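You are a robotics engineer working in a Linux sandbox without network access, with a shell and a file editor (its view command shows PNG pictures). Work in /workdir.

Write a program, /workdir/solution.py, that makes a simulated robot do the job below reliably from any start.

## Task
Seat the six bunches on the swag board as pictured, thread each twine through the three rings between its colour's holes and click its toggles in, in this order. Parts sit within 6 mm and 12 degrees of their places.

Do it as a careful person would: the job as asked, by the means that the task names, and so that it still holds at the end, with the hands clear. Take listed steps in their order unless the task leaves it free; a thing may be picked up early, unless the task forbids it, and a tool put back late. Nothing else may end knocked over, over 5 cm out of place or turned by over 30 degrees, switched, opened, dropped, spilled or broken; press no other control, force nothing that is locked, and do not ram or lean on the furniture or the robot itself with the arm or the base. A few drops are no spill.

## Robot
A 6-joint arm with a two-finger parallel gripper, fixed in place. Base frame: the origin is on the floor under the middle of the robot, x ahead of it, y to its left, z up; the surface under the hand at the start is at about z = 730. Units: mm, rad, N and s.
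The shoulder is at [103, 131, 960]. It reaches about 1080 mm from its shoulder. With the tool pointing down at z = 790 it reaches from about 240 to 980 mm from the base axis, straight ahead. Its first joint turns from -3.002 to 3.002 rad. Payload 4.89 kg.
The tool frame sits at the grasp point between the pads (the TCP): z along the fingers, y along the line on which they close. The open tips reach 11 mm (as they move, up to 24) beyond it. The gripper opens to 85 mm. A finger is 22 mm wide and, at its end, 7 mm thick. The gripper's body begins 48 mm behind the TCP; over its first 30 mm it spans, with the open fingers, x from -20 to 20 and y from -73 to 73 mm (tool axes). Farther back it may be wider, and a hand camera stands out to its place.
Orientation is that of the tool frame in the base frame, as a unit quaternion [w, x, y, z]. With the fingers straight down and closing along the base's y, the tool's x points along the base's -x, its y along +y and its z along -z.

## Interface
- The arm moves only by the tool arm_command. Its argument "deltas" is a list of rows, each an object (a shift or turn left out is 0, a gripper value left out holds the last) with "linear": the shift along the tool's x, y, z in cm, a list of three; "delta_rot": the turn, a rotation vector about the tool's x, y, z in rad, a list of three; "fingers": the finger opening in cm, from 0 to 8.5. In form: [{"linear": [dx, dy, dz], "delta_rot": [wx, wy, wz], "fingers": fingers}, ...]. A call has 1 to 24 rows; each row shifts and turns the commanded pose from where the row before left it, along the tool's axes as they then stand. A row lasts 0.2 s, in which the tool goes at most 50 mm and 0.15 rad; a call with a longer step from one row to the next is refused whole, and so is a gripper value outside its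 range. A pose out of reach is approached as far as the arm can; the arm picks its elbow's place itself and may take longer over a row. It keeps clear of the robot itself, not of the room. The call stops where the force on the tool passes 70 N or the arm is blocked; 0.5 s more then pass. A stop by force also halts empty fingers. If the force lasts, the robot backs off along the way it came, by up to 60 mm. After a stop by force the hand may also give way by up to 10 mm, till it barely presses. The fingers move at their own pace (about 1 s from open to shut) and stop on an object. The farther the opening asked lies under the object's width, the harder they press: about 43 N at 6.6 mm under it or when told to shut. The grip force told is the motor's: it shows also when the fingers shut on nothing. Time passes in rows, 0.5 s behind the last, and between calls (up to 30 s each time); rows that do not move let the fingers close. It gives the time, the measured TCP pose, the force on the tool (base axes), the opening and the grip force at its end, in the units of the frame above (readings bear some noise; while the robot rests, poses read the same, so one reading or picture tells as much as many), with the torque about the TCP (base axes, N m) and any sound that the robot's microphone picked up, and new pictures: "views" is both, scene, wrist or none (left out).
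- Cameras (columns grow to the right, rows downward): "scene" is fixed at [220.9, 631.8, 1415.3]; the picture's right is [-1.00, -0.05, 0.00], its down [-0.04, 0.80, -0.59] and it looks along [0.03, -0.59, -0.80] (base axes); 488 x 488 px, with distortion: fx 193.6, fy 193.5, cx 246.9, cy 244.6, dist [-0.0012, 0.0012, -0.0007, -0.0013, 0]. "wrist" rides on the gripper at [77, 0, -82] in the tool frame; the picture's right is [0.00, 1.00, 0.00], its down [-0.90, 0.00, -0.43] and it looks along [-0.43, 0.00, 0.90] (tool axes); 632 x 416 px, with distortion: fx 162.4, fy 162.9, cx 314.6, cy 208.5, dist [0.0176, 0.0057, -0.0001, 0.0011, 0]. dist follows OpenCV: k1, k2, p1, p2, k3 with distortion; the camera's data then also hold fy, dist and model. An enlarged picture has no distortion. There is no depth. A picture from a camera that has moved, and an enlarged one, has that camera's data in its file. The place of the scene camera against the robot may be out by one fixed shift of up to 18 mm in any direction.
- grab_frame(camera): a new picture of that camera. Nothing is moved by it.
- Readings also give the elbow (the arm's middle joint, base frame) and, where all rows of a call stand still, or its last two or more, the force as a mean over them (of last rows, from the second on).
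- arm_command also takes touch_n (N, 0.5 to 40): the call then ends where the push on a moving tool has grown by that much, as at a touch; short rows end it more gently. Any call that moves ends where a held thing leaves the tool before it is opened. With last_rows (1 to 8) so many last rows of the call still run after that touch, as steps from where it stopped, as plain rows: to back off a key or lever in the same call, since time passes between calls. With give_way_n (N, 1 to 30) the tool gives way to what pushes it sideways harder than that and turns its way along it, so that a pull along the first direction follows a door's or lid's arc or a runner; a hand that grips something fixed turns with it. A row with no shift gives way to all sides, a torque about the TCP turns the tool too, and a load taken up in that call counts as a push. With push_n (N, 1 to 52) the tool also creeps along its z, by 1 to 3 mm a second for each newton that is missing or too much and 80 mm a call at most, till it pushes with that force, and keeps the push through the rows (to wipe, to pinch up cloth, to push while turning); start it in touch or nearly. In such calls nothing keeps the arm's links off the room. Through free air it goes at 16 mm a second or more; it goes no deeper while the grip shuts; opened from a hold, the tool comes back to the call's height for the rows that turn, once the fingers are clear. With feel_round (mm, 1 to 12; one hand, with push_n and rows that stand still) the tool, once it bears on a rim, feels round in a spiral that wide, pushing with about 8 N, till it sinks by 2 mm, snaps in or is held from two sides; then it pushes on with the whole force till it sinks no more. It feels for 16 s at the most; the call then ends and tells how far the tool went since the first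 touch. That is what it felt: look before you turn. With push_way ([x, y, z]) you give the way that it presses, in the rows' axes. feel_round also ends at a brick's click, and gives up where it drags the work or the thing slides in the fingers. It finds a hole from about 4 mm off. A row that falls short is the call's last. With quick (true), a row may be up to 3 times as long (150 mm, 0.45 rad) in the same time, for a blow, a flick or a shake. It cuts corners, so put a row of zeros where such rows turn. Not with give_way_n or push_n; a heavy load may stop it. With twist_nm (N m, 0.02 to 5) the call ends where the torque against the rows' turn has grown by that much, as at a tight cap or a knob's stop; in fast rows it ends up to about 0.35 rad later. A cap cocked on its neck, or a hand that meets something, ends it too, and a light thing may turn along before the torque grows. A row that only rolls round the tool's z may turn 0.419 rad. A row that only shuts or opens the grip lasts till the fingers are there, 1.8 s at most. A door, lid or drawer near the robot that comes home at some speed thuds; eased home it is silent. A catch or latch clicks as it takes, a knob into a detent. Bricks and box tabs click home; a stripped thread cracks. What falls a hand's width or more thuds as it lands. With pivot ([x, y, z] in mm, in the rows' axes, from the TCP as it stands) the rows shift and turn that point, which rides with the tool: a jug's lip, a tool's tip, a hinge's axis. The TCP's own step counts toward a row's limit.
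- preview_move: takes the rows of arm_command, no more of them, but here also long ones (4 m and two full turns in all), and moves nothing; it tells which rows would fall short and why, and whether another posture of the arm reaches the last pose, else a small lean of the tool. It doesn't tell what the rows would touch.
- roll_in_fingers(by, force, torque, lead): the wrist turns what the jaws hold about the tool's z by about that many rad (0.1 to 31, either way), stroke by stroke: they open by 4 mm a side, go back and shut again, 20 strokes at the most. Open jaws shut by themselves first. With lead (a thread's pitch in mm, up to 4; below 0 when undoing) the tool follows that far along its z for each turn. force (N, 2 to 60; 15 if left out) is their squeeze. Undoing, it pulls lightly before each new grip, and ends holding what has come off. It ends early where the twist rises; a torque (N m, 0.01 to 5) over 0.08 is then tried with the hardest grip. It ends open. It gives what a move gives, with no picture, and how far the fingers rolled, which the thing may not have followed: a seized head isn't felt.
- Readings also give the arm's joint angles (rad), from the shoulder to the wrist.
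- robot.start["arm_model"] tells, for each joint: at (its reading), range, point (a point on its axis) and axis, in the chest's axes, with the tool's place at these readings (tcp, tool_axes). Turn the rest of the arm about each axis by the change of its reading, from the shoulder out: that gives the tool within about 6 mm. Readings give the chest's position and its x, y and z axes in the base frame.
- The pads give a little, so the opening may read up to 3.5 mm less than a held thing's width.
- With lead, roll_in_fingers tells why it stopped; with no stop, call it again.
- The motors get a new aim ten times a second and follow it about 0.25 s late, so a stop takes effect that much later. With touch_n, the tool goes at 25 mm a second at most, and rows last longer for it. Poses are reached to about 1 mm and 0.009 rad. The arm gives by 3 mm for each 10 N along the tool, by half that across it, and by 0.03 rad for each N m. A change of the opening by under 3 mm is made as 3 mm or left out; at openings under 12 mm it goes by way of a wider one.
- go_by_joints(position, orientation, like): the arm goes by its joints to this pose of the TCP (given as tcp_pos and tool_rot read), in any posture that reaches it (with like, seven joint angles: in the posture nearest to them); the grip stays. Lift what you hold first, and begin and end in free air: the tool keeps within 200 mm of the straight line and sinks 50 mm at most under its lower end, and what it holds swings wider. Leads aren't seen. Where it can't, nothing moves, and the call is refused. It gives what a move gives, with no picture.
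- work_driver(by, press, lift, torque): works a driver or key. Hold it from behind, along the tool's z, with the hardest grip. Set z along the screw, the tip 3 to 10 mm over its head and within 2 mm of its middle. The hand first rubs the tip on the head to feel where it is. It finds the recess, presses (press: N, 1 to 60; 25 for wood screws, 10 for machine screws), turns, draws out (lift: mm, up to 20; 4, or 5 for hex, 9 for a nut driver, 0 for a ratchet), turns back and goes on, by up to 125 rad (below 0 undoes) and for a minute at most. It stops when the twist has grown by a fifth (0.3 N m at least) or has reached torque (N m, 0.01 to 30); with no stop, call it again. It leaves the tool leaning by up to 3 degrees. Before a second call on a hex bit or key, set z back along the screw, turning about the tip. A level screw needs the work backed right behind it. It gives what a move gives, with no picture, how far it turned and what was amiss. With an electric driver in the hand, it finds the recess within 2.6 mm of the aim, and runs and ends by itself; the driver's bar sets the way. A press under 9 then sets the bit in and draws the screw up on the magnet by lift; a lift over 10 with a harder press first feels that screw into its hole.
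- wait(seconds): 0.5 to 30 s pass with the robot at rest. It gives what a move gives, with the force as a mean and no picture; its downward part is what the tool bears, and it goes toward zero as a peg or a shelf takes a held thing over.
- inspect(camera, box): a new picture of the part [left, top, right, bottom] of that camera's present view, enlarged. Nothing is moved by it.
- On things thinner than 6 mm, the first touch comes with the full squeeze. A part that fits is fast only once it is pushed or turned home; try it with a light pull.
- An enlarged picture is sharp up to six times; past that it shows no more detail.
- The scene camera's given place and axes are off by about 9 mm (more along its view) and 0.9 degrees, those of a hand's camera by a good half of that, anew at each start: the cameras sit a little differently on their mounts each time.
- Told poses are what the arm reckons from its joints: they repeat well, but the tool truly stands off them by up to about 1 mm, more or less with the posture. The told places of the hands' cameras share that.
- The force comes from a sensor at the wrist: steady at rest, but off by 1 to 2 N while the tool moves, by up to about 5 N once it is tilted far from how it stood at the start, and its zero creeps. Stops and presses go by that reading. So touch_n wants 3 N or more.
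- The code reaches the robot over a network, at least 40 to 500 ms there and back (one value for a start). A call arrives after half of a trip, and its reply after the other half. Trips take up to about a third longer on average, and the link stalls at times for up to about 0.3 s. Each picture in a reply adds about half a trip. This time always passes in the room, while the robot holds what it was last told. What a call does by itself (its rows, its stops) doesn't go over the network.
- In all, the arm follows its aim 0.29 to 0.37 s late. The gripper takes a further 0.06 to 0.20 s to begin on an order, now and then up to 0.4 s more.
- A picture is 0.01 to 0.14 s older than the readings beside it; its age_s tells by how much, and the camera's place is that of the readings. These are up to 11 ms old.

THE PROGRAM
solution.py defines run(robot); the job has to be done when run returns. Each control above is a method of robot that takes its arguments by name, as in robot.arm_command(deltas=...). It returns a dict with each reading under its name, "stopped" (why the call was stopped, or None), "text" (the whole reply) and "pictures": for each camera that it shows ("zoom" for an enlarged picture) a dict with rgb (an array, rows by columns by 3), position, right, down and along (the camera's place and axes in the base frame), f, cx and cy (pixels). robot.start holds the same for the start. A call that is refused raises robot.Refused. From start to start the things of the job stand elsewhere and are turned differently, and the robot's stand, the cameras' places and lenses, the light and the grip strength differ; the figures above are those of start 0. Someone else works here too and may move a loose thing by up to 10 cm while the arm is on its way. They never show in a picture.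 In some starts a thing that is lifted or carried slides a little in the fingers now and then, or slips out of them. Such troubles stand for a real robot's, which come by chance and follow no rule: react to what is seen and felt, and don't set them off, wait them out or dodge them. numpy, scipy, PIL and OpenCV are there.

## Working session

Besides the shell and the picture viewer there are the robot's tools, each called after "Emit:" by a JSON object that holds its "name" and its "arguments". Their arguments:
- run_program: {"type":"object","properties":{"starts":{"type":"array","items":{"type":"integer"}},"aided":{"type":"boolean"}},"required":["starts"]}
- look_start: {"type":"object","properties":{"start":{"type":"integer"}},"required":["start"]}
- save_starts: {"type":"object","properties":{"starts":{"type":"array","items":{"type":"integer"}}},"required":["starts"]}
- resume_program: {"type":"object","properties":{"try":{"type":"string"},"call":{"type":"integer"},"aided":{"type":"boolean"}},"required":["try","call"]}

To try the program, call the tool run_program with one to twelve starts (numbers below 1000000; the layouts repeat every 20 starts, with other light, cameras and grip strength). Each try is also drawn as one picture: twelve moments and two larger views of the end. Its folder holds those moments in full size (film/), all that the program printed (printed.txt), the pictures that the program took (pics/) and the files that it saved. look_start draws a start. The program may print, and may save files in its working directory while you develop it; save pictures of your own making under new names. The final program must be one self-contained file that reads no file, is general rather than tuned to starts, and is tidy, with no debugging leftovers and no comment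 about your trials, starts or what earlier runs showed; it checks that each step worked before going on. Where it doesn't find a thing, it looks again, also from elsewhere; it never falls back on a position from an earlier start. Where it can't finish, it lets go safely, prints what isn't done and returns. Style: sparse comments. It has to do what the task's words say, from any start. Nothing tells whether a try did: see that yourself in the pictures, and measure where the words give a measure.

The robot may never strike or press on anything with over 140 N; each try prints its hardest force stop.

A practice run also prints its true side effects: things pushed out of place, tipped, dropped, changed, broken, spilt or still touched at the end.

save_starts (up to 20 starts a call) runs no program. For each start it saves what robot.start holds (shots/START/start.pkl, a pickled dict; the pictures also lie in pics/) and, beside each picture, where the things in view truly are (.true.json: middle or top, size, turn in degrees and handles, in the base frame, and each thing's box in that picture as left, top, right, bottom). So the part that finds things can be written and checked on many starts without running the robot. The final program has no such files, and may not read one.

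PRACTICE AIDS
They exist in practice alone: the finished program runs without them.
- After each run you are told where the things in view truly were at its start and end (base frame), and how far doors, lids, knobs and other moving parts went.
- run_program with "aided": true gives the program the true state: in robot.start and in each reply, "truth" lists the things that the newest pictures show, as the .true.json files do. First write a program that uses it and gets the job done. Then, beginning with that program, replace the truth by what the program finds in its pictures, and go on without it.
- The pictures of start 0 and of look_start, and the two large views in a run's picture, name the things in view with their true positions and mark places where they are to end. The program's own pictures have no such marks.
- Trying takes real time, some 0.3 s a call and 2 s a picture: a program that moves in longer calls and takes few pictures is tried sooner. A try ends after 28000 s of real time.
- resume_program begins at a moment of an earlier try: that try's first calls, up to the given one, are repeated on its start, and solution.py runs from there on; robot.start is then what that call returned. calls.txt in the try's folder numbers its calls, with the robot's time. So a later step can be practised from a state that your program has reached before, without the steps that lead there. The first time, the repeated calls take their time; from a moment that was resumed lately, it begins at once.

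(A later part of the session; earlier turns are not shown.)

```bash
cd /workdir && md5sum solution.py && ls src src_bak_050 && diff -r src src_bak_050; wc -l solution.py
```

```text
4ed090ab77fb7ab2adfe69ff7eefa500  solution.py
src:
a_core.py
b_board.py
c_bunch.py
d_toggle.py
e_arm.py
f_room.py
g_locate.py
h_job.py

src_bak_050:
a_core.py
b_board.py
c_bunch.py
d_toggle.py
e_arm.py
f_room.py
g_locate.py
h_job.py
diff -r src/a_core.py src_bak_050/a_core.py
148,154c148,149
<         # Sunlit wood saturates the picture's red; only its blue still tells how bright it is.
<         glaring = seen[:, 0] + seen[:, 1] > np.log(250)
<         wood = (seen[:, 2] < -0.12) & (seen[:, 1] > 0) & (seen[:, 1] < 0.33) & ~glaring
<         usual = np.median(seen[wood], 0) if wood.sum() > 50 else vec(5.1, 0.15, -0.32)
<         if glaring.sum() > 50:
<             usual[0] = np.median((seen[:, 0] + seen[:, 2])[wood | glaring]) - usual[2]
<         return tones - np.float32(usual)
---
>         wood = seen[(seen[:, 2] < -0.12) & (seen[:, 1] > 0) & (seen[:, 1] < 0.33)]
>         return tones - np.float32(np.median(wood, 0) if len(wood) > 50 else (5.1, 0.15, -0.32))
diff -r src/d_toggle.py src_bak_050/d_toggle.py
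31c31
<         lead = np.minimum(redness + 0.9 * blueness - 0.36, 0.6 * redness - blueness + 0.22)
---
>         lead = np.minimum(redness + 0.9 * blueness - 0.36, 0.6 * redness - blueness + 0.1)
1718 solution.py
```

```bash
cd /workdir && cat src/a_core.py
```

```text
"""Seat six bunches on the swag board, thread both twines and click their toggles in.

Work is done in the board's frame, in mm: u along the board toward the blue end,
v toward the rail with the holes, z up from the board's face.
"""
from functools import cached_property, partial
from itertools import product

import cv2
import numpy as np
from scipy import ndimage
from scipy.optimize import least_squares
from scipy.spatial.transform import Rotation

BOARD_HALF = (410.0, 180.0)
BOARD_THICKNESS = 11.0
TABLE_HEIGHT = 730.0
RAIL_TOP = 16.0
RAIL_EDGE = 141.4
# Boxes as (u0, u1, v0, v1, top): the rail with the holes, the rail with the notches.
RAILS = ((-380.0, 380.0, RAIL_EDGE, 174.0, RAIL_TOP), (-320.0, 320.0, 90.0, 100.0, 13.0))
HOLE_V = 158.0
HOLES = (("red", -345.0), ("red", -28.0), ("blue", 28.0), ("blue", 345.0))
DISC_RADIUS = 12.4
SLOTS = (-275.0, -185.0, -95.0, 95.0, 185.0, 275.0)
SEAT_V = 128.0
RING_RADIUS, RING_TUBE, RING_HEIGHT = 15.5, 2.6, 18.2

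TIP = 24.0
FINGER_HALF_WIDTH, FINGER_THICKNESS = 11.0, 7.0
CAMERA_IN_TOOL = np.array([77.0, 0.0, -82.0])
UP = np.array([0.0, 0.0, 1.0])
SIX_WAYS = np.vstack([np.eye(3), -np.eye(3)])


class Failed(Exception):
    pass


def vec(*values):
    return np.array(values, float)


def unit(v):
    return v / np.linalg.norm(v)


def turn(rotvec):
    return cv2.Rodrigues(np.asarray(rotvec, float))[0]


def rotvec_of(matrix):
    return Rotation.from_matrix(matrix).as_rotvec()


def rot_x(angle):
    return turn((angle, 0, 0))


def rot_y(angle):
    return turn((0, angle, 0))


def rot_z(angle):
    return turn((0, 0, angle))


def wrap(angle):
    return (angle + np.pi) % (2 * np.pi) - np.pi


def heading(direction):
    return float(np.arctan2(direction[1], direction[0]))


def level(yaw):
    return vec(np.cos(yaw), np.sin(yaw), 0)


def pointing_down(yaw, tilt=0.0, roll=0.0):
    """Tool axes with the camera's side toward yaw; a positive tilt swings the tips to that side."""
    return rot_z(yaw) @ np.diag([1.0, -1.0, -1.0]) @ rot_x(roll) @ rot_y(tilt)


class Frame:
    """A level frame within the robot's base frame."""

    def __init__(self, origin=(0, 0, 0), yaw=0.0):
        self.origin, self.yaw, self.axes = np.array(origin, float), yaw, rot_z(yaw)

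    def from_base(self, points):
        return (np.asarray(points, float) - self.origin) @ self.axes

    def to_base(self, points):
        return np.asarray(points, float) @ self.axes.T + self.origin


class View:
    """A picture with its camera's pose in a frame, corrected by the camera's mounting error."""

    def __init__(self, picture, frame, mount=np.zeros(6), hand=()):
        self.picture, self.rgb, self.hand = picture, picture["rgb"], hand
        told = np.array([picture["right"], picture["down"], picture["along"]], float).T
        left, _, right = np.linalg.svd(told)
        told = left @ right
        self.eye = frame.from_base(picture["position"] + told @ mount[:3])
        self.axes = frame.axes.T @ told @ turn(mount[3:])
        self.f = picture["f"]
        self.centre = vec(picture["cx"], picture["cy"])
        self.dist = picture.get("dist")

    def project(self, points):
        local = (np.asarray(points, float) - self.eye) @ self.axes
        flat = local[..., :2] / np.maximum(local[..., 2:], 1e-3)
        if self.dist is not None:
            r2 = np.minimum((flat ** 2).sum(-1, keepdims=True), 9.0)
            flat = flat * (1 + self.dist[0] * r2 + self.dist[1] * r2 ** 2)
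        return self.centre + self.f * flat

    def rays(self, pixels):
        flat = (np.asarray(pixels, float) - self.centre) / self.f
        return np.concatenate([flat, np.ones_like(flat[..., :1])], -1) @ self.axes.T

    def on_level(self, pixels, z):
        rays = self.rays(pixels)
        return self.eye + rays * (z - self.eye[2]) / rays[..., 2:]

    def shows(self, pixels, margin=1):
        height, width = self.rgb.shape[:2]
        x, y = pixels[..., 0], pixels[..., 1]
        return (x >= margin) & (y >= margin) & (x < width - 1 - margin) & (y < height - 1 - margin)

    def scale_at(self, point):
        """Pixels to the millimetre."""
        return self.f / max((point - self.eye) @ self.axes[:, 2], 1.0)

    @cached_property
    def logs(self):
        return np.log(cv2.GaussianBlur(self.rgb.astype(np.float32), (0, 0), 0.9) + 6)

    @cached_property
    def tones(self):
        """Brightness, red over green and blue over green, as logarithms relative to the board's wood."""
        red, green, blue = np.moveaxis(self.logs, -1, 0)
        tones = np.dstack([green, red - green, blue - green])
        pixels = self.project(level_grid((-400, -175), (400, 135), 4, 0))
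        seen = self.sample(tones, pixels)[self.shows(pixels) & (self.sample(self.free, pixels) > 0.5)]
        # Sunlit wood saturates the picture's red; only its blue still tells how bright it is.
        glaring = seen[:, 0] + seen[:, 1] > np.log(250)
        wood = (seen[:, 2] < -0.12) & (seen[:, 1] > 0) & (seen[:, 1] < 0.33) & ~glaring
        usual = np.median(seen[wood], 0) if wood.sum() > 50 else vec(5.1, 0.15, -0.32)
        if glaring.sum() > 50:
            usual[0] = np.median((seen[:, 0] + seen[:, 2])[wood | glaring]) - usual[2]
        return tones - np.float32(usual)

    @cached_property
    def free(self):
        """1 where the hand does not hide the scene."""
        return 1 - self.covered_by(self.hand)

    def covered_by(self, solids):
        mask = np.zeros(self.rgb.shape[:2], np.uint8)
        for corners in solids:
            cv2.fillConvexPoly(mask, cv2.convexHull(np.int32(np.round(np.clip(self.project(corners), -9999, 9999)))), 1)
        return np.float32(mask)

    @cached_property
    def edges(self):
        """Thin edges as (cos, sin) of twice their normal's angle, weighted by how distinct they are."""
        red, green, blue = np.moveaxis(cv2.GaussianBlur(self.logs, (0, 0), 0.8), -1, 0)
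        layers = np.dstack([0.3 * red + 0.5 * green + 0.2 * blue, 2 * (red - green), 1.5 * (green - blue)])
        dx, dy = cv2.Sobel(layers, -1, 1, 0) / 8, cv2.Sobel(layers, -1, 0, 1) / 8
        xx, yy, xy = (dx * dx).sum(-1), (dy * dy).sum(-1), (dx * dy).sum(-1)
        size, angle = np.sqrt(xx + yy), 0.5 * np.arctan2(2 * xy, xx - yy)
        pixels = np.stack(np.meshgrid(np.arange(size.shape[1]), np.arange(size.shape[0])), -1)
        across = np.stack([np.cos(angle), np.sin(angle)], -1)
        crest = (size >= self.sample(size, pixels + across)) & (size >= self.sample(size, pixels - across))
        weight = crest * size ** 2 / (size ** 2 + (1.5 * np.median(size) + 0.006) ** 2)
        weight *= cv2.erode(self.free, np.ones((5, 5)))
        return np.float32(np.dstack([weight * np.cos(2 * angle), weight * np.sin(2 * angle)]))

    def sample(self, image, pixels):
        flat = np.clip(pixels.reshape(-1, 2), -9, 9999).astype(np.float32)
        padded = np.pad(flat, ((0, -len(flat) % 1024), (0, 0))).reshape(-1, 1024, 2)
        values = cv2.remap(image, padded, None, cv2.INTER_LINEAR, borderMode=cv2.BORDER_REPLICATE)
        return values.reshape(-1, *image.shape[2:])[:len(flat)].reshape(pixels.shape[:-1] + image.shape[2:])


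def floor_under(points):
    """The height of the board's face or, beside it, of the table."""
    return np.where((np.abs(points[..., :2]) < BOARD_HALF).all(-1), 0.0, -BOARD_THICKNESS)


def box_corners(xs, ys, zs):
    return vec(*[(x, y, z) for x in xs for y in ys for z in zs])


def level_grid(low, high, cell, z):
    x, y = np.meshgrid(np.arange(low[0], high[0], cell), np.arange(low[1], high[1], cell))
    return np.stack([x, y, np.full_like(x, z, dtype=float)], -1)
```

```bash
cd /workdir && grep -n "tones" src/*.py && cat src/c_bunch.py
```

```text
src/a_core.py:142:    def tones(self):
src/a_core.py:145:        tones = np.dstack([green, red - green, blue - green])
src/a_core.py:147:        seen = self.sample(tones, pixels)[self.shows(pixels) & (self.sample(self.free, pixels) > 0.5)]
src/a_core.py:154:        return tones - np.float32(usual)
src/c_bunch.py:3:# The tones of the leaves, in the pictured order from the red end, and those of other things.
src/c_bunch.py:96:    tone = np.vstack([view.sample(view.tones, view.project(ring)) for view in views])
src/c_bunch.py:148:        tone = view.sample(view.tones, pixels)
src/d_toggle.py:29:    _, redness, blueness = np.moveaxis(view.tones, -1, 0)
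# ---------------------------------------------------------------- seeing the bunches

# The tones of the leaves, in the pictured order from the red end, and those of other things.
LEAVES = {"teal": (-0.3, -0.62, 0.21), "white": (-0.1, -0.17, 0.2), "red": (-1.3, 0.9, 0.2),
          "green": (-0.25, -0.42, -0.26), "purple": (-0.7, 0.2, 0.85), "black": (-0.8, -0.29, 0.25)}
BACKGROUNDS = ((-0.1, 0.0, 0.0), (-0.7, 0.0, 0.0), (-0.35, 0.22, -0.1), (-0.45, -0.38, 0.5), (-0.3, -0.7, 0.85))
LEAF_OFFSET = vec(-88.0, 0.0, -6.0)
STEM_OFFSET = vec(-39.0, 0.0, -8.7)
RING_CIRCLE = vec(*[(RING_RADIUS * np.cos(a), 0, RING_RADIUS * np.sin(a)) for a in np.radians(np.arange(0, 360, 8))])


def spin(roll, pitch, yaw):
    """Axes for arrays of angles; x heads toward yaw and rises by pitch."""
    return Rotation.from_euler("xyz", np.stack([roll, -pitch, yaw], -1)).as_matrix()


class Part:
    """A rigid thing: place is (u, v, z, roll, pitch, yaw), and its x axis leads to the ring or the pin."""

    def __init__(self, place, score=0.0):
        self.place, self.score = np.array(place, float), score
        self.middle, self.axes = self.place[:3], spin(*self.place[3:])
        self.roll, self.pitch, self.yaw = self.place[3:]
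        self.axis = self.axes[:, 0]

    def at(self, points):
        return self.middle + np.asarray(points, float) @ self.axes.T


def search(score, starts, spread, rounds, count=160):
    """Climb to the best of score(places) by sampling ever more closely round the best places so far."""
    random = np.random.default_rng(0)
    places = np.atleast_2d(starts)
    for shrink in np.geomspace(1, 0.12, rounds):
        drawn = places[random.integers(len(places), size=count)]
        drawn = drawn + shrink * spread * random.normal(size=drawn.shape) * (random.random(drawn.shape) < 0.6)
        pool = np.vstack([places, places.mean(0), drawn])
        scores = score(pool)
        order = np.argsort(-scores)[:8]
        places = pool[order]
    return places[0], float(scores[order[0]])


def bunch_tubes():
    """Ring, collar and stem as tube sections (middle, direction, radius), about the ring's middle."""
    tubes = [(RING_RADIUS * vec(np.cos(a), 0, np.sin(a)), vec(-np.sin(a), 0, np.cos(a)), RING_TUBE)
             for a in np.radians(np.arange(-165, 166, 10))]
    tubes += [(vec(x, 0, -8.7), vec(1, 0, 0), 8.6) for x in np.linspace(-23.8, -19.4, 5)]
    tubes += [(vec(x, 0, -8.7), vec(1, 0, 0), 5.9) for x in np.linspace(-53, -31, 14)]
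    tubes += [(vec(x, 7.4 * np.sin(a), 7.4 * np.cos(a) - 8.7), vec(0, np.cos(a), -np.sin(a)), 0.0)
              for x in (-26.4, -17.2) for a in np.radians((-50, -30, 30, 50))]
    return [np.array(column) for column in zip(*tubes)]


BUNCH_TUBES = bunch_tubes()


def bunch_outline(view, places):
    """Pixels on the outline of a bunch at each of the places, and the outline's directions."""
    middles, directions, radii = BUNCH_TUBES
    axes = spin(*places[:, 3:].T).transpose(0, 2, 1)
    middles, directions = places[:, None, :3] + middles @ axes, directions @ axes
    aside = np.cross(directions, middles - view.eye)
    aside *= radii[:, None] / np.linalg.norm(aside, axis=-1, keepdims=True)
    runs = view.project(middles + directions) - view.project(middles)
    return view.project(np.hstack([middles + aside, middles - aside])), np.hstack([runs, runs])


def edge_match(views, near, blur):
    """A score for places of a bunch: how well its outline lies on edges, blurred by that many mm."""
    fields = []
    for view in views:
        sigma = max(blur * view.scale_at(near), 0.8)
        fields.append(cv2.GaussianBlur(view.edges, (0, 0), sigma) * sigma * 2.5)

    def score(places):
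        total = 0
        for view, field in zip(views, fields):
            pixels, runs = bunch_outline(view, places)
            found = view.sample(field, pixels) * view.shows(pixels)[..., None]
            x, y = runs[..., 0], runs[..., 1]
            agree = (found[..., 0] * (y * y - x * x) - found[..., 1] * 2 * x * y) / (x * x + y * y + 1e-6)
            total = total + np.clip(agree, -0.3, 1.0).mean(1)
        lowest = places[:, 2] - RING_RADIUS * np.abs(np.cos(places[:, 3])) - RING_TUBE
        return total / len(views) - 0.03 * np.maximum(floor_under(places) - 3 - lowest, 0)
    return score


def fit_bunch(views, guess, reach=4.0, level=False):
    """Refine a bunch's place; level keeps its height and lean as they are."""
    place, loose = guess.place, vec(1, 1, 0, 0, 0, 1) if level else vec(1, 1, 0.7, 2.0, 0.7, 1)
    for blur in [blur for blur in (3.0, 1.4, 0.6) if blur < reach]:
        spread = min(reach, 2.2 * blur) * vec(1, 1, 1, 0.025, 0.025, 0.025) * loose
        place, score = search(edge_match(views, guess.middle, blur), place, spread, 7)
    ring = Part(place).at(RING_CIRCLE)
    tone = np.vstack([view.sample(view.tones, view.project(ring)) for view in views])
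    wooden = np.mean(tone[:, 1] - tone[:, 2] > 0.1)
    return Part(place, score * min(0.4 + 1.2 * wooden, 1))


def level_bunch_round(view, leaves):
    """The likeliest place of a bunch that lies level with its leaves at that spot."""
    yaws, back, aside = np.meshgrid(np.radians(np.arange(-180, 180, 3)), np.arange(70, 108, 3.0),
                                    np.arange(-9, 10, 3.0), indexing="ij")
    zero = 0 * yaws
    places = np.stack([leaves[0] + back * np.cos(yaws) - aside * np.sin(yaws),
                       leaves[1] + back * np.sin(yaws) + aside * np.cos(yaws),
                       zero + RING_HEIGHT, zero, zero, yaws], -1).reshape(len(yaws), -1, 6)
    score = edge_match([view], leaves, 1.4)
    scores = np.array([score(row) for row in places])
    best = scores.max(1)
    peaks = np.nonzero(best == ndimage.maximum_filter1d(best, 7, mode="wrap"))[0]
    fits = [fit_bunch([view], Part(places[i, scores[i].argmax()]), 2.5, level=True)
            for i in peaks[np.argsort(-best[peaks])[:3]]]
    return max(fits, key=lambda part: part.score)


def leaning_bunch_round(views, leaves, others):
    """The likeliest place of a bunch that has fallen anyhow with its leaves at that spot, the others apart."""
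    drawn = np.random.default_rng(0).uniform((-1.7, -0.45, -np.pi, 72, -12, 6, 0), (1.7, 0.6, np.pi, 106, 12, 6, 28),
                                             (80000, 7))
    middles = leaves + drawn[:, 6:] * UP + (spin(*drawn[:, :3].T) @ drawn[:, 3:6, None])[..., 0]
    places = np.c_[middles, drawn[:, :3]][(middles[:, 2] > floor_under(middles)) & (middles[:, 2] < 70)]
    scores = np.concatenate(list(map(edge_match(views, leaves, 3.0), np.array_split(places, 60))))
    fits = []
    for _ in range(12):
        place = places[scores.argmax()]
        scores[(np.linalg.norm(places[:, :3] - place[:3], axis=1) < 9) & (np.abs(places[:, 3] - place[3]) < 0.6)] = -1
        fits.append(fit_bunch(views, Part(place), 6.0))
    return max(fits, key=lambda part: part.score - any(np.linalg.norm(part.middle - other.middle) < 12
                                                       for other in others))


def leaf_kinds(tone):
    """For each tone relative to the board: its index in LEAVES, or a higher one."""
    kinds = vec(*LEAVES.values(), *BACKGROUNDS)
    return (((tone[..., None, :] - kinds) * vec(0.22, 1, 1)) ** 2).sum(-1).argmin(-1)


def find_leaves(views, name, low=(-520, -290), high=(520, 200)):
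    """Spots where leaves of that colour lie, best first, each as (share of a disc they fill, spot)."""
    cell = 2.0
    grid = level_grid(low, high, cell, RING_HEIGHT + LEAF_OFFSET[2])
    votes, seen = np.zeros((2,) + grid.shape[:2], np.float32)
    for view in views:
        pixels = view.project(grid)
        shown = view.shows(pixels) * view.sample(view.free, pixels)
        tone = view.sample(view.tones, pixels)
        light = np.float32(tone[..., 0])
        rough = cv2.GaussianBlur(np.abs(light - cv2.medianBlur(light, 5)), (0, 0), 2)
        votes += shown * (leaf_kinds(tone) == list(LEAVES).index(name)) * np.clip(rough / 0.03 - 0.3, 0, 1)
        seen += shown
    filled = cv2.GaussianBlur(votes / np.maximum(seen, 1), (0, 0), 15 / cell)
    peaks = (filled == ndimage.maximum_filter(filled, 25)) & (filled > 0.16)
    return sorted(zip(filled[peaks], grid[peaks]), key=lambda peak: -peak[0])
```

```bash
cd /workdir && cat src/h_job.py
```

```text
# ---------------------------------------------------------------- the job

CRUISE = 66.0
SEAT_HEIGHT = 17.8
STEEP = np.radians(52)
CHANNEL_MIDDLE = (RAILS[0][2] + RAILS[1][3]) / 2
REST_SHORT = 5.2
GRIP_WIDTHS = {"ring": (3.0, 7.0), "stem": (8.0, 18.5), "body": (11.5, 16.5), "pin": (4.5, 7.5), "twine": (0.4, 5.0)}
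# The room asked for the fingers; where a toggle lies tight, they may brush a rail.
CLEAR, BRUSHING = 0.2, -1.0
TOGGLE_SECTIONS = vec((REAR, 4.0), (SHOULDER, TOGGLE_FLAT), (FACE, TOGGLE_FLAT), (PIN_END, PIN_RADIUS))
# For each twine: the hole of the toggle that leads, that of the other, and its bunches in the order of threading.
TWINES = {"red": (1, 0, ("teal", "white", "red")), "blue": (2, 3, ("black", "purple", "green"))}


def apart(a, b):
    return float(np.linalg.norm((a - b)[:2]))


def seat_of(name):
    return Part((SLOTS[list(LEAVES).index(name)], SEAT_V, SEAT_HEIGHT, 0, 0, TO_RAIL))


def is_seated(name, bunch):
    off = bunch.place - seat_of(name).place
    off[3:] = np.degrees(wrap(off[3:]))
    return bool((np.abs(off - vec(0, 0.8, 0, 0, 0, 0)) < (2.5, 3.0, 2.2, 12, 4.5, 5)).all())


def side_of(hole):
    return np.sign(HOLES[hole][1])


def twin_of(hole):
    return next(other for other in range(len(HOLES)) if other != hole and HOLES[other][0] == HOLES[hole][0])


def standing_in(hole, lift=0.0):
    return Part((*(hole_place(hole) + (FACE + lift) * UP), 0, -np.pi / 2, 0))


def crossing(toggle, ring):
    """Where along its length a toggle passes through a ring, or None."""
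    normal = ring.axes[:, 1]
    if abs(toggle.axis @ normal) < 0.4:
        return None
    along = (ring.middle - toggle.middle) @ normal / (toggle.axis @ normal)
    inside = np.linalg.norm(toggle.at((along, 0, 0)) - ring.middle) < RING_RADIUS - 2
    return along if inside and REAR - 3 < along < PIN_END + 3 else None


class Job:
    def __init__(self, robot):
        self.arm = Arm(robot)
        self.random = np.random.default_rng(0)
        self.overview = []
        self.last_tried, self.vain_tries = np.full(3, np.inf), 0
        self.bunches, self.toggles = {}, {}
        self.seated, self.threaded, self.clicked = set(), set(), set()

    @property
    def rings(self):
        return list(self.bunches.values())

    # ------------------------------------------------------------ moving and looking

    def obstacles(self, but=None):
        return np.vstack([np.zeros((0, 4))]
                         + [balls_of(part, BUNCH_BALLS) for name, part in self.bunches.items() if name != but]
                         + [balls_of(part, TOGGLE_BALLS) for hole, part in self.toggles.items() if hole != but])

    def way_to(self, goal, height=CRUISE - 4):
        """Up, upright, across and down."""
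        aim = self.arm.aim
        way = [aim]
        for pose in (aim.at_least(44), Pose(aim.at_least(height).tip, aim.angles[0]), goal.at_least(height)):
            if not pose.is_near(way[-1]) and not pose.is_near(goal):
                way.append(pose)
        return way[1:] + [goal]

    def can_reach(self, goal):
        return self.arm.can(*self.way_to(self.arm.in_range(goal)))

    def go(self, goal, fingers=None):
        arm = self.arm
        goal = arm.in_range(goal)
        if arm.move(*self.way_to(goal), fingers=fingers) or apart(arm.aim.tip, goal.tip) < 8 and arm.move(goal):
            return True
        over_board = Pose(((arm.aim.tip[0] + goal.tip[0]) / 2, 0, CRUISE + 50), TO_RAIL)
        arm.move(*self.way_to(over_board, CRUISE + 30), fingers=fingers)
        return arm.move(*self.way_to(goal, CRUISE + 30))

    def look_at(self, target, yaw, aside, margin, distance=160.0):
        pose = Pose.viewing(target + aside * level(yaw + np.pi / 2), distance, yaw, 0.12)
        self.go(pose.at_least(CRUISE), fingers=26)
        return self.arm.look(target, margin)

    def survey(self, shift=0.0):
        self.overview = []
        for side in (-1, 1):
            self.go(Pose((side * (210 + shift), -100 + shift, 200), TO_RAIL), fingers=26)
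            self.overview.append(self.arm.look(box_corners((-side * 30, side * 480), (-250, 180), (0,))))

    def measure_board_again(self):
        """The board lies loose and may have been pushed a little."""
        self.go(Pose((0, 0, 160), TO_RAIL), fingers=30)
        measure_board(self.arm)

    def take(self, part, grip, opening, widths, still_there):
        """Close the fingers on a part; how it is then held, or None."""
        arm = self.arm
        grip = arm.in_range(grip)
        closing = grip.axes[:, 1]
        back = unit(UP - closing[2] * closing)
        above = grip.shifted(back * max(30, 48 - grip.tip[2]) / back[2])
        if not self.go(above, fingers=opening) or not still_there(arm.look(part.middle, 40)):
            return None
        arm.move(grip, step=5, touch_n=4)
        if np.linalg.norm(arm.pose.tip - grip.tip) < 2.2:
            if widths[0] < arm.set_fingers(0) < widths[1]:
                return Hold(arm.pose, part)
            arm.set_fingers(opening)
        arm.move(above, step=12)
        return None

    def carry(self, *goals, **options):
        """Move with a part in the fingers; False if it was lost or the move was stopped."""
        width = self.arm.opening
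        return self.arm.move(*map(self.arm.in_range, goals), **options) and abs(self.arm.opening - width) < 2.5

    def release(self, opening):
        arm = self.arm
        arm.set_fingers(opening)
        back = -arm.aim.axes[:, 2]
        arm.move(arm.aim.shifted(back * np.clip((50 - arm.aim.tip[2]) / back[2], 30, 55)), step=12)

    # ------------------------------------------------------------ the bunches

    def measure_bunch(self, name, guess):
        target = guess.at((-18, 0, 0))
        yaw = guess.yaw + np.pi * (abs(self.arm.twist(Pose(guess.middle, guess.yaw))) > 2.2)
        views = [self.look_at(target, yaw, aside, 48) for aside in (-70, 70)]
        starts = ((guess, 6.0), (guess, 2.5), (fit_bunch(views, guess, 2.5, level=True), 1.2))
        bunch = max((fit_bunch(views, start, reach) for start, reach in starts), key=lambda part: part.score)
        mistaken = any(np.linalg.norm(bunch.middle - self.bunches[other].middle) < 12 for other in self.seated - {name})
        return bunch if bunch.score > 0.5 and not mistaken else None

    def leaf_spots(self, name):
        spots = [(share * (1 if (np.abs(spot[:2]) < BOARD_HALF).all() else 0.45), spot)
                 for share, spot in find_leaves(self.overview, name)
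                 if all(apart(spot, seat_of(other).at(LEAF_OFFSET)) > 40 for other in self.seated - {name})]
        return [spot for _, spot in sorted(spots, key=lambda pair: -pair[0])]

    def bunch_at(self, name, spot):
        """The bunch of that colour whose leaves lie near a spot, or None."""
        views = []
        for yaw in (TO_RAIL, -TO_RAIL):
            views.append(self.look_at(spot, yaw, 35, 125, 200.0))
            shares = {other: find_leaves(views, other, spot - 70, spot + 70)[:1] for other in LEAVES}
            if not shares[name]:
                return None
            share, leaves = shares[name][0]
            if any(found and found[0][0] > share and apart(found[0][1], leaves) < 25 for found in shares.values()):
                return None
            guess = level_bunch_round(views[-1], leaves)
            if guess.score > 0.3 and (bunch := self.measure_bunch(name, guess)):
                return bunch
        others = [part for other, part in self.bunches.items() if other != name]
        return self.measure_bunch(name, leaning_bunch_round(views, leaves, others))

    def find_bunch(self, name):
        if name in self.bunches:
            bunch = self.bunch_at(name, self.bunches[name].at(LEAF_OFFSET))
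            if bunch:
                return bunch
            self.survey()
        for attempt in range(3):
            for spot in self.leaf_spots(name)[:attempt + 1]:
                bunch = self.bunch_at(name, spot)
                if bunch:
                    return bunch
            self.survey(-40.0 * attempt)
        raise Failed(f"the {name} bunch was not found")

    def place_bunch(self, name, bunch, by_stem):
        """Carry a bunch to its seat by its ring or, to roll it upright, by its stem."""
        arm, seat = self.arm, seat_of(name)
        roll = np.clip(bunch.roll, -0.6, 0.6) * (abs(bunch.roll) > 0.15)
        if by_stem:
            grip = Pose(bunch.at(STEM_OFFSET) - 4 * UP, bunch.yaw)
        else:
            axes = spin(roll, 0 * roll, bunch.yaw) @ np.diag([1.0, -1.0, -1.0])
            top = Part((*bunch.middle, bunch.roll, 0, bunch.yaw)).at((0, 0, RING_RADIUS))
            grip = Pose.of(top + 13.5 * axes[:, 2], axes)
        if grip.from_tool(CAMERA_IN_TOOL)[1] < -BOARD_HALF[1] - 40:
            grip = Pose.of(grip.tip, grip.axes @ rot_z(np.pi))
        grip = grip.shifted(max(1 - clearances([grip], 26, np.zeros((0, 4)))[0], 0) * UP)
        hold = self.take(bunch, grip, 26, GRIP_WIDTHS["stem" if by_stem else "ring"],
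                         lambda view: edge_match([view], bunch.middle, 2.0)(bunch.place[None])[0] > 0.2)
        if hold is None:
            return False
        down = hold.pose(seat.middle, seat.yaw)
        if by_stem:
            down = Pose.of(down.tip + vec(0, -16, 6), turn(-roll * seat.axis) @ down.axes)
        lift = 46 if apart(bunch.middle, seat.middle) > 15 or abs(wrap(bunch.yaw - seat.yaw)) > 0.3 else 20
        if self.carry(arm.aim.at_height(down.tip[2] + lift), step=15) and self.carry(down.shifted(lift * UP), step=30):
            self.carry(down.shifted(18 * UP), step=15)
        if arm.opening > 3:
            self.carry(arm.aim.at_height(down.tip[2] - 2), step=4, touch_n=5)
        self.bunches[name] = hold.part(arm.pose)
        self.release(20)
        return True

    def seat(self, name):
        misses = 0
        for attempt in range(12):
            if attempt == 4:
                self.measure_board_again()
            bunch = self.measure_bunch(name, self.bunches[name]) if name in self.bunches else None
            self.bunches[name] = bunch = bunch or self.find_bunch(name)
            if is_seated(name, bunch):
                self.seated.add(name)
                return
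            self.seated.discard(name)
            by_stem = (abs(bunch.roll) > 1.1) != (misses % 3 == 2)
            misses = 0 if self.place_bunch(name, bunch, by_stem) else misses + 1
        raise Failed(f"the {name} bunch would not go into its seat")

    def seat_all(self):
        self.survey()
        while len(self.seated) < len(LEAVES):
            waiting = [name for name in LEAVES if name not in self.seated]
            spots = {name: spot for name in waiting for spot in self.leaf_spots(name)[:1]}
            room = {name: min([130] + [apart(spot, seat_of(name).at(LEAF_OFFSET))
                                       for other, spot in spots.items() if other != name]) for name in waiting}
            self.seat(max(room, key=room.get))

    # ------------------------------------------------------------ the toggles

    def evidence_for(self, hole):
        return partial(toggle_evidence, colour=HOLES[hole][0], rings=self.rings, twin=self.toggles.get(twin_of(hole)))

    def toggle_spots_in(self, views, hole, z=TOGGLE_FLAT):
        twin = self.toggles.get(twin_of(hole))
        return [spot for view in views for spot in toggle_spots(view, self.evidence_for(hole), z)
                if (np.abs(spot[:2]) < vec(*BOARD_HALF) + 70).all() and (not twin or apart(spot, twin.middle) > 11)
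                and all(apart(spot, bunch.at(LEAF_OFFSET)) > 45 for bunch in self.rings)]

    def measure_toggle(self, hole, near, yaw):
        for _ in range(3):
            first = self.look_at(near, yaw, -48, 42)
            spot = min(self.toggle_spots_in([first], hole, near[2]), key=lambda spot: apart(spot, near), default=None)
            if spot is None:
                return None
            if apart(spot, near) < 20:
                views = [first, self.look_at(spot, yaw, 48, 42)]
                toggle = toggle_at_spot(views, self.evidence_for(hole), spot)
                if toggle.score > 0.72:
                    return toggle
                spot, yaw = (toggle.middle if toggle.score > 0.4 else spot), yaw + 0.6
            near = spot
        return None

    def toggle_candidates(self, hole):
        near = self.toggles[hole].middle
        yield near
        # A bunch that has left its seat may hide it.
        for name in [name for name, bunch in self.bunches.items() if apart(bunch.middle, near) < 70]:
            self.seat(name)
        yield from sorted(self.toggle_spots_in([self.look_at(near, TO_RAIL, 30, 140, 220.0)], hole),
                          key=lambda spot: apart(spot, near))[:2]
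        for shift in (0.0, 60.0):
            self.survey(shift)
            yield from sorted(self.toggle_spots_in(self.overview, hole), key=lambda spot: apart(spot, near))[:3]

    def find_toggle(self, hole):
        yaw, twin = self.toggles[hole].yaw, self.toggles[twin_of(hole)]
        for spot in self.toggle_candidates(hole):
            if toggle := self.measure_toggle(hole, spot, yaw):
                self.toggles[hole] = toggle
                if apart(toggle.middle, twin.middle) < 30:
                    self.toggles[twin_of(hole)] = self.measure_toggle(twin_of(hole), twin.middle, twin.yaw) or twin
                return toggle
        raise Failed(f"a {HOLES[hole][0]} toggle was not found")

    def find_twine(self, colour):
        """Tell its two toggles apart: the one nearer to the rings will lead."""
        lead, tail, _ = TWINES[colour]
        for attempt in range(4):
            spots = self.toggle_spots_in(self.overview, lead)
            spots = [spot for i, spot in enumerate(spots) if all(apart(spot, other) > 20 for other in spots[:i])]
            if len(spots) >= 2:
                for hole, spot in zip((lead, tail), sorted(spots[:2], key=lambda spot: abs(spot[0]))):
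                    self.toggles[hole] = Part((*spot, 0, 0, -TO_RAIL))
                self.find_toggle(tail)
                return
            self.survey(30.0 * attempt)
        raise Failed(f"the {colour} twine was not found")

    def take_toggle(self, hole, toggle, grip, part="body", opening=21.0):
        def still_there(view):
            return ToggleMatch([view], self.evidence_for(hole), toggle.middle).quality(toggle.place) > 0.3
        return self.take(toggle, grip, opening, GRIP_WIDTHS[part], still_there)

    def let_toggle_go(self, hole, hold):
        self.toggles[hole] = hold.part(self.arm.pose)
        self.release(max(self.arm.opening + 4.5, 12))

    def best_grip(self, hole, toggle, parts, least_gap):
        """The best grip on one of those parts of a toggle that the arm can reach, as (pose, part, opening), or None."""
        balls = self.obstacles(hole)
        grips = [(*grip, part) for part in parts for grip in
                 toggle_grips(end_for_end(toggle) if part == "twine" else toggle, part != "body", balls)
< truncated lines 314-417 >
...ried ways."""
        arm, spread = self.arm, min(0.7 + 0.3 * self.vain_tries, 3)
        strokes = toggle_strokes(toggle, self.obstacles(hole), 5 * spread)
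        for _, start, end in sorted(strokes, key=lambda stroke: self.random.normal(-stroke[0], spread))[:10]:
            flip = np.pi * (abs(arm.twist(start)) > np.pi / 2)
            start, end = (Pose((*pose.tip[:2], end.tip[2]), pose.angles[0] + flip) for pose in (start, end))
            if self.can_reach(start) and self.go(start.shifted(15 * UP).at_least(40), fingers=0):
                arm.move(start, step=3, touch_n=3)
                if arm.pose.tip[2] < start.tip[2] + 4.5:
                    arm.move(end.at_least(arm.pose.tip[2] - 2.5), step=1.5, touch_n=12)
                    arm.move(arm.aim.shifted(0.2 * (start.tip - end.tip) + 3 * UP), step=2)
                arm.move(arm.aim.at_height(56), step=8)
                return

    def take_somehow(self, hole, toggle, choices):
        """Take a toggle by the first choice of parts that there is room for, or else make room; its hold or None."""
        self.vain_tries = self.vain_tries + 1 if apart(toggle.middle, self.last_tried) < 4 else 0
        self.last_tried = toggle.middle
        for gap in ((CLEAR, BRUSHING), (CLEAR, BRUSHING), (BRUSHING,), ())[self.vain_tries % 4]:
            for parts in choices:
                if grip := self.best_grip(hole, toggle, parts, gap):
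                    return self.take_toggle(hole, toggle, *grip)
            if gap == CLEAR and self.make_room(hole, toggle):
                return None
        self.nudge(hole, toggle)
        return None

    def fetch(self, hole, toggle, u):
        """Take a toggle in whatever way there is room for, and lay it where it can be taken properly."""
        hold = self.take_somehow(hole, toggle, [("body", "pin")])
        if hold and self.carry(self.arm.aim.shifted(8 * UP).at_least(44), step=10):
            self.lay(hole, hold, u)
        elif hold:
            self.let_toggle_go(hole, hold)

    def rear_grip(self, hole, toggle):
        """An upright grip that leaves the front of a toggle free to enter a ring; or None."""
        grip = Pose(toggle.at((0.5 - FINGER_HALF_WIDTH, 0, -BODY_DEPTH)), toggle.yaw)
        roomy = lying_flat(toggle) and clearances([grip], 21, self.obstacles(hole))[0] > 0.5
        return grip if roomy and self.can_reach(grip) else None

    def feed(self, hole, toggle, grip, ring):
        """Bring a toggle into a ring, pin first, and leave it resting on its rear."""
        arm, side = self.arm, side_of(hole)
        hold = self.take_toggle(hole, toggle, grip)
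        if hold is None:
            return
        # The pin is turned a little away from the rail, to leave room for taking it.
        ahead = heading((-side, -0.09))
        middle = vec(ring.middle[0] + side * REST_SHORT, ring.middle[1] - 0.3, RAIL_TOP + BODY_DEPTH + 1.2)
        before = hold.pose(middle + vec(31 * side, 0, 0), ahead)
        at_hand = apart(toggle.middle, vec(ring.middle[0] + side * 46, HOLE_V, 0)) < 18
        height = 27 if at_hand and abs(wrap(toggle.yaw - ahead)) < 0.5 else 49
        way = []
        if abs(ring.middle[0]) > SLOTS[-2] + 20 and toggle.middle[1] < 0:
            lane, height = side * (SLOTS[-1] + 75), 27 if abs(toggle.middle[0]) > SLOTS[-1] + 55 else 49
            way = [hold.pose(vec(lane, 0, height + 3), ahead + wrap(toggle.yaw - ahead) / 2),
                   hold.pose(vec(lane - 10 * side, middle[1] - 4, height + 3), ahead)]
        end = hold.pose(middle, ahead)
        entered = False
        if (self.carry(arm.aim.at_height(height), step=10)
                and self.carry(*way, before.at_height(height), before, step=18)):
            self.carry(end, step=4, touch_n=4)
            entered = abs(arm.pose.tip[0] - end.tip[0]) < 3.0
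        if not entered and arm.opening > 11:
            if apart(arm.aim.tip, end.tip) < 33:
                self.carry(before, before.at_height(30), step=8)
            self.lay(hole, hold, ring.middle[0] + side * 46)
        else:
            self.let_toggle_go(hole, hold)

    def draw(self, hole, toggle, ring):
        """Take a toggle that rests in a ring, draw it out on the side where it was taken and lay it on the rail."""
        arm = self.arm
        hold = self.take_somehow(hole, toggle, [("pin",), ("body",)])
        if hold is None:
            return
        out = np.sign(arm.aim.tip[0] - ring.middle[0])
        along = crossing(toggle, ring)
        length = along - REAR if out * toggle.axis[0] > 0 else PIN_END - along
        slope = unit(vec(out, 0, max(toggle.axis[2] * np.sign(out * toggle.axis[0]), 0)))
        start, clear = arm.aim, (length + 3) * slope + 3 * UP
        if (self.carry(start.shifted(4 * slope + 2 * UP), start.shifted(clear), step=5, touch_n=8)
                and self.carry(start.shifted(clear + vec(12 * out, 0, 0)).at_height(max(arm.aim.tip[2], 30)), step=6)):
            self.lay(hole, hold, ring.middle[0] + out * 44)
        else:
            self.let_toggle_go(hole, hold)

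    def twine_runs_through(self, name, colour):
        """Whether three views agree on a point within a bunch's ring that has the twine's colour."""
        ring = self.bunches[name]
        grid = level_grid((-13, -13), (13, 13), 0.5, 0).reshape(-1, 3)
        opening = ring.at(grid[np.linalg.norm(grid, axis=1) < RING_RADIUS - RING_TUBE][:, [0, 2, 1]])
        for aside in (85, -85):
            views = [self.look_at(ring.middle, TO_RAIL + turned, sign * aside, 28)
                     for turned, sign in ((-0.6, 1), (0.6, 1), (0, -1))]
            agreed = sum(view.sample(toggle_evidence(view, colour, [ring]), view.project(opening)) for view in views)
            if (agreed > 1.8).sum() > 3:
                return True
        return False

    def rings_passed(self, colour, toggle, passed):
        """How many of its rings a twine now runs through, given how many it did before the last move."""
        lead, _, names = TWINES[colour]
        rings = [self.bunches[name] for name in names]
        inside = [crossing(toggle, ring) is not None for ring in rings]
        beyond = [side_of(lead) * (toggle.middle[0] - ring.middle[0]) < 0 for ring in rings]
        last = passed - 1
        if passed and (inside[last] or not beyond[last] and not self.twine_runs_through(names[last], colour)):
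            return last
        return passed + (beyond[passed] and not inside[passed] and self.twine_runs_through(names[passed], colour))

    def thread(self, colour):
        lead, _, names = TWINES[colour]
        self.find_twine(colour)
        passed = 0
        for _ in range(80):
            toggle = self.find_toggle(lead)
            passed = self.rings_passed(colour, toggle, passed)
            if passed == len(names):
                self.threaded.add(colour)
                return
            ring = self.bunches[names[passed]]
            if crossing(toggle, ring) is not None:
                self.draw(lead, toggle, ring)
            elif (grip := self.rear_grip(lead, toggle)) is None:
                self.fetch(lead, toggle, ring.middle[0] + side_of(lead) * 46)
            else:
                self.seat(names[passed])
                self.feed(lead, toggle, grip, self.bunches[names[passed]])
        raise Failed(f"the {colour} twine would not go through the ring of the {names[passed]} bunch")

    # ------------------------------------------------------------ the holes

    def lift_in_hole(self, hole):
        """How far a toggle that stands in its hole is from home, or None if none stands there."""
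        home = standing_in(hole)
        views = [self.look_at(home.middle, TO_RAIL, aside, 34, 140.0) for aside in (-115, 115)]
        match = ToggleMatch(views, self.evidence_for(hole), home.middle)
        starts = [home.place + vec(0, 0, lift, roll, 0, 0) for lift in (0, 2, 4, 7) for roll in (0, 0.35, 0.7)]
        place, _ = search(match, vec(*starts), vec(0.8, 0.8, 1.5, 0.15, 0, 0), 8, 80)
        upright = match.quality(place) > 0.6 and apart(place[:3], home.middle) < 4
        return place[2] - home.middle[2] if upright else None

    def steep_grip(self, hole, toggle):
        """A grip from behind, so that a quarter turn of the wrist stands the toggle on its pin; or None."""
        if not lying_flat(toggle):
            return None
        grip = self.arm.in_range(Pose((0, 0, 0), toggle.yaw, STEEP))
        grip = self.arm.in_range(grip.at(toggle.at((-3, 0, -5)) + FINGER_HALF_WIDTH * grip.axes[:, 0]))
        return grip if clearances([grip], 21, self.obstacles(hole))[0] > 0.8 and self.can_reach(grip) else None

    def way_to_hole(self, hole, hold):
        """Poses that bring a held toggle upright over its hole, with the hand leaning where there is room; or None."""
        arm, side = self.arm, side_of(hole)
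        over = standing_in(hole, PIN_END - FACE + 4).middle
        outer = abs(over[0]) > SLOTS[-1]
        toggle = hold.part(arm.pose)
        near = vec(side * (SLOTS[-1] + 78), 100, 64) if outer else vec(*over[:2], 64)
        # Rising toward the hole keeps the twine slack.
        way = [hold.pose(0.8 * vec(*toggle.middle[:2], 64) + 0.2 * near, toggle.yaw, -hold.lean)]
        for turned in np.radians((0, 25, -25, 50, -50, 75, -75, 100, -100, 130, -130, 160, -160)):
            yaw = TO_RAIL + side * (-turned if outer else np.radians(115) + turned)
            ends = [hold.pose(near, yaw, -hold.lean), *(hold.pose(over + z * UP, yaw, -np.pi / 2) for z in (18, 0))]
            down = ends[-1].shifted(-14 * UP)
            if (abs(arm.twist(down)) < TWIST_LIMIT and clearances([down], 22, self.obstacles(hole))[0] > 2
                    and arm.can(*way, *ends, down, down.shifted(-45 * down.axes[:, 2]))):
                return way + ends
        return None

    def insert(self, hole, hold):
        """Put a held toggle's pin into its hole and push; False if the pin is still out and the toggle in hand."""
        arm = self.arm
        way = self.way_to_hole(hole, hold)
        if way is None or not self.carry(*way, step=22):
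            return arm.opening < 11
        bottom = arm.aim.shifted(-30 * UP)

        def depth():
            return RAIL_TOP - hold.part(arm.pose).at((PIN_END, 0, 0))[2]

        self.carry(bottom, step=1.5, touch_n=8)
        if depth() < 2 and arm.opening > 11:
            arm.feel_round(-UP)
        if depth() < 2 and arm.opening > 11:
            self.carry(way[-2], way[-3], step=12)
            return False
        self.carry(arm.aim.shifted(-22 * UP), step=1.5, touch_n=22)
        return True

    def press_home(self, hole, by_taper):
        """Push a toggle that stands in its hole home, by its body or its taper, with the twine between the fingers."""
        arm, top = self.arm, self.toggles[hole].at((REAR, 0, 0))
        views = [self.look_at(top, TO_RAIL, aside, 34, 130.0) for aside in (-100, 100)]
        yaws = np.radians(np.arange(0, 360, 15))
        spokes = top + vec(*[[radius * level(yaw) + rise * UP for radius in (7, 10, 13) for rise in (-2, 2, 6, 10)]
                             for yaw in yaws])
        twine = np.min([view.sample(toggle_evidence(view, HOLES[hole][0]), view.project(spokes)) for view in views], 0)
        yaw = yaws[twine.sum(1).argmax()]
        depth, opening = (4.8, 10.5) if by_taper else (18.0, 0.0)
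        grip = min((Pose(top - depth * UP, yaw + flip) for flip in (0, np.pi)), key=lambda pose: abs(arm.twist(pose)))
        self.go(grip.at(top + 20 * UP), fingers=21)
        arm.move(grip, step=3, touch_n=5)
        arm.set_fingers(opening)
        arm.move(grip.shifted(-18 * UP), step=1.5, touch_n=26)
        self.release(21)

    def plug(self, hole):
        arm = self.arm
        landing = side_of(hole) * (SLOTS[-1] + 46 if abs(HOLES[hole][1]) > SLOTS[-1] else SLOTS[3] - 44)
        allowed_lift = 2.2 if hole in self.clicked else -np.inf
        self.clicked.discard(hole)
        for attempt in range(45):
            if attempt == 8:
                self.measure_board_again()
            snaps = arm.snaps
            lift = self.lift_in_hole(hole) if apart(self.toggles[hole].middle, hole_place(hole)) < 8 else None
            if lift is not None:
                self.toggles[hole] = standing_in(hole, lift)
                if lift < allowed_lift:
                    self.clicked.add(hole)
                    return
                self.press_home(hole, attempt % 2 == 0)
                allowed_lift = 2.2 if arm.snaps > snaps else 1.3
                continue
            toggle = self.find_toggle(hole)
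            grip = self.steep_grip(hole, toggle)
            if grip is None:
                self.fetch(hole, toggle, landing)
            elif hold := self.take_toggle(hole, toggle, grip):
                if not self.carry(arm.aim.shifted(22 * UP), step=10) or self.insert(hole, hold):
                    self.toggles[hole] = hold.part(arm.pose)
                    self.release(22)
                else:
                    self.lay(hole, hold, landing)
            allowed_lift = 2.2 if arm.snaps > snaps else -np.inf
        raise Failed(f"a {HOLES[hole][0]} toggle would not click in")

    # ------------------------------------------------------------ the whole job

    def work(self):
        locate_board(self.arm)
        self.seat_all()
        self.survey()
        for colour in TWINES:
            self.thread(colour)
        for name in LEAVES:
            self.seat(name)
        for lead, tail, _ in TWINES.values():
            self.plug(tail)
            self.plug(lead)
        for name in LEAVES:
            self.seat(name)
        for hole in range(len(HOLES)):
            self.plug(hole)
        for colour, (_, _, names) in TWINES.items():
            if not all(self.twine_runs_through(name, colour) for name in names):
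                self.threaded.discard(colour)

    def withdraw(self):
        """Set down whatever is still held and lift the hand clear."""
        arm = self.arm
        if arm.reply["grasp_force"] > 5:
            arm.move(arm.aim.at_height(0), step=4, touch_n=4)
            self.release(22)
        self.go(Pose(arm.aim.at_least(180).tip, arm.aim.angles[0]))

    def left_to_do(self):
        return ([f"seat the {name} bunch" for name in LEAVES if name not in self.seated]
                + [f"thread the {colour} twine" for colour in TWINES if colour not in self.threaded]
                + [f"click in the {'outer' if abs(u) > SLOTS[-1] else 'inner'} {colour} toggle"
                   for hole, (colour, u) in enumerate(HOLES) if hole not in self.clicked])


def run(robot):
    job = Job(robot)
    for step in (job.work, job.withdraw):
        try:
            step()
        except (Failed, robot.Refused) as trouble:
            print(f"Stopped: {trouble}")
    left = job.left_to_do()
    print("Not done: " + "; ".join(left) if left else "Done: six bunches seated, two twines threaded, four toggles in.")
```

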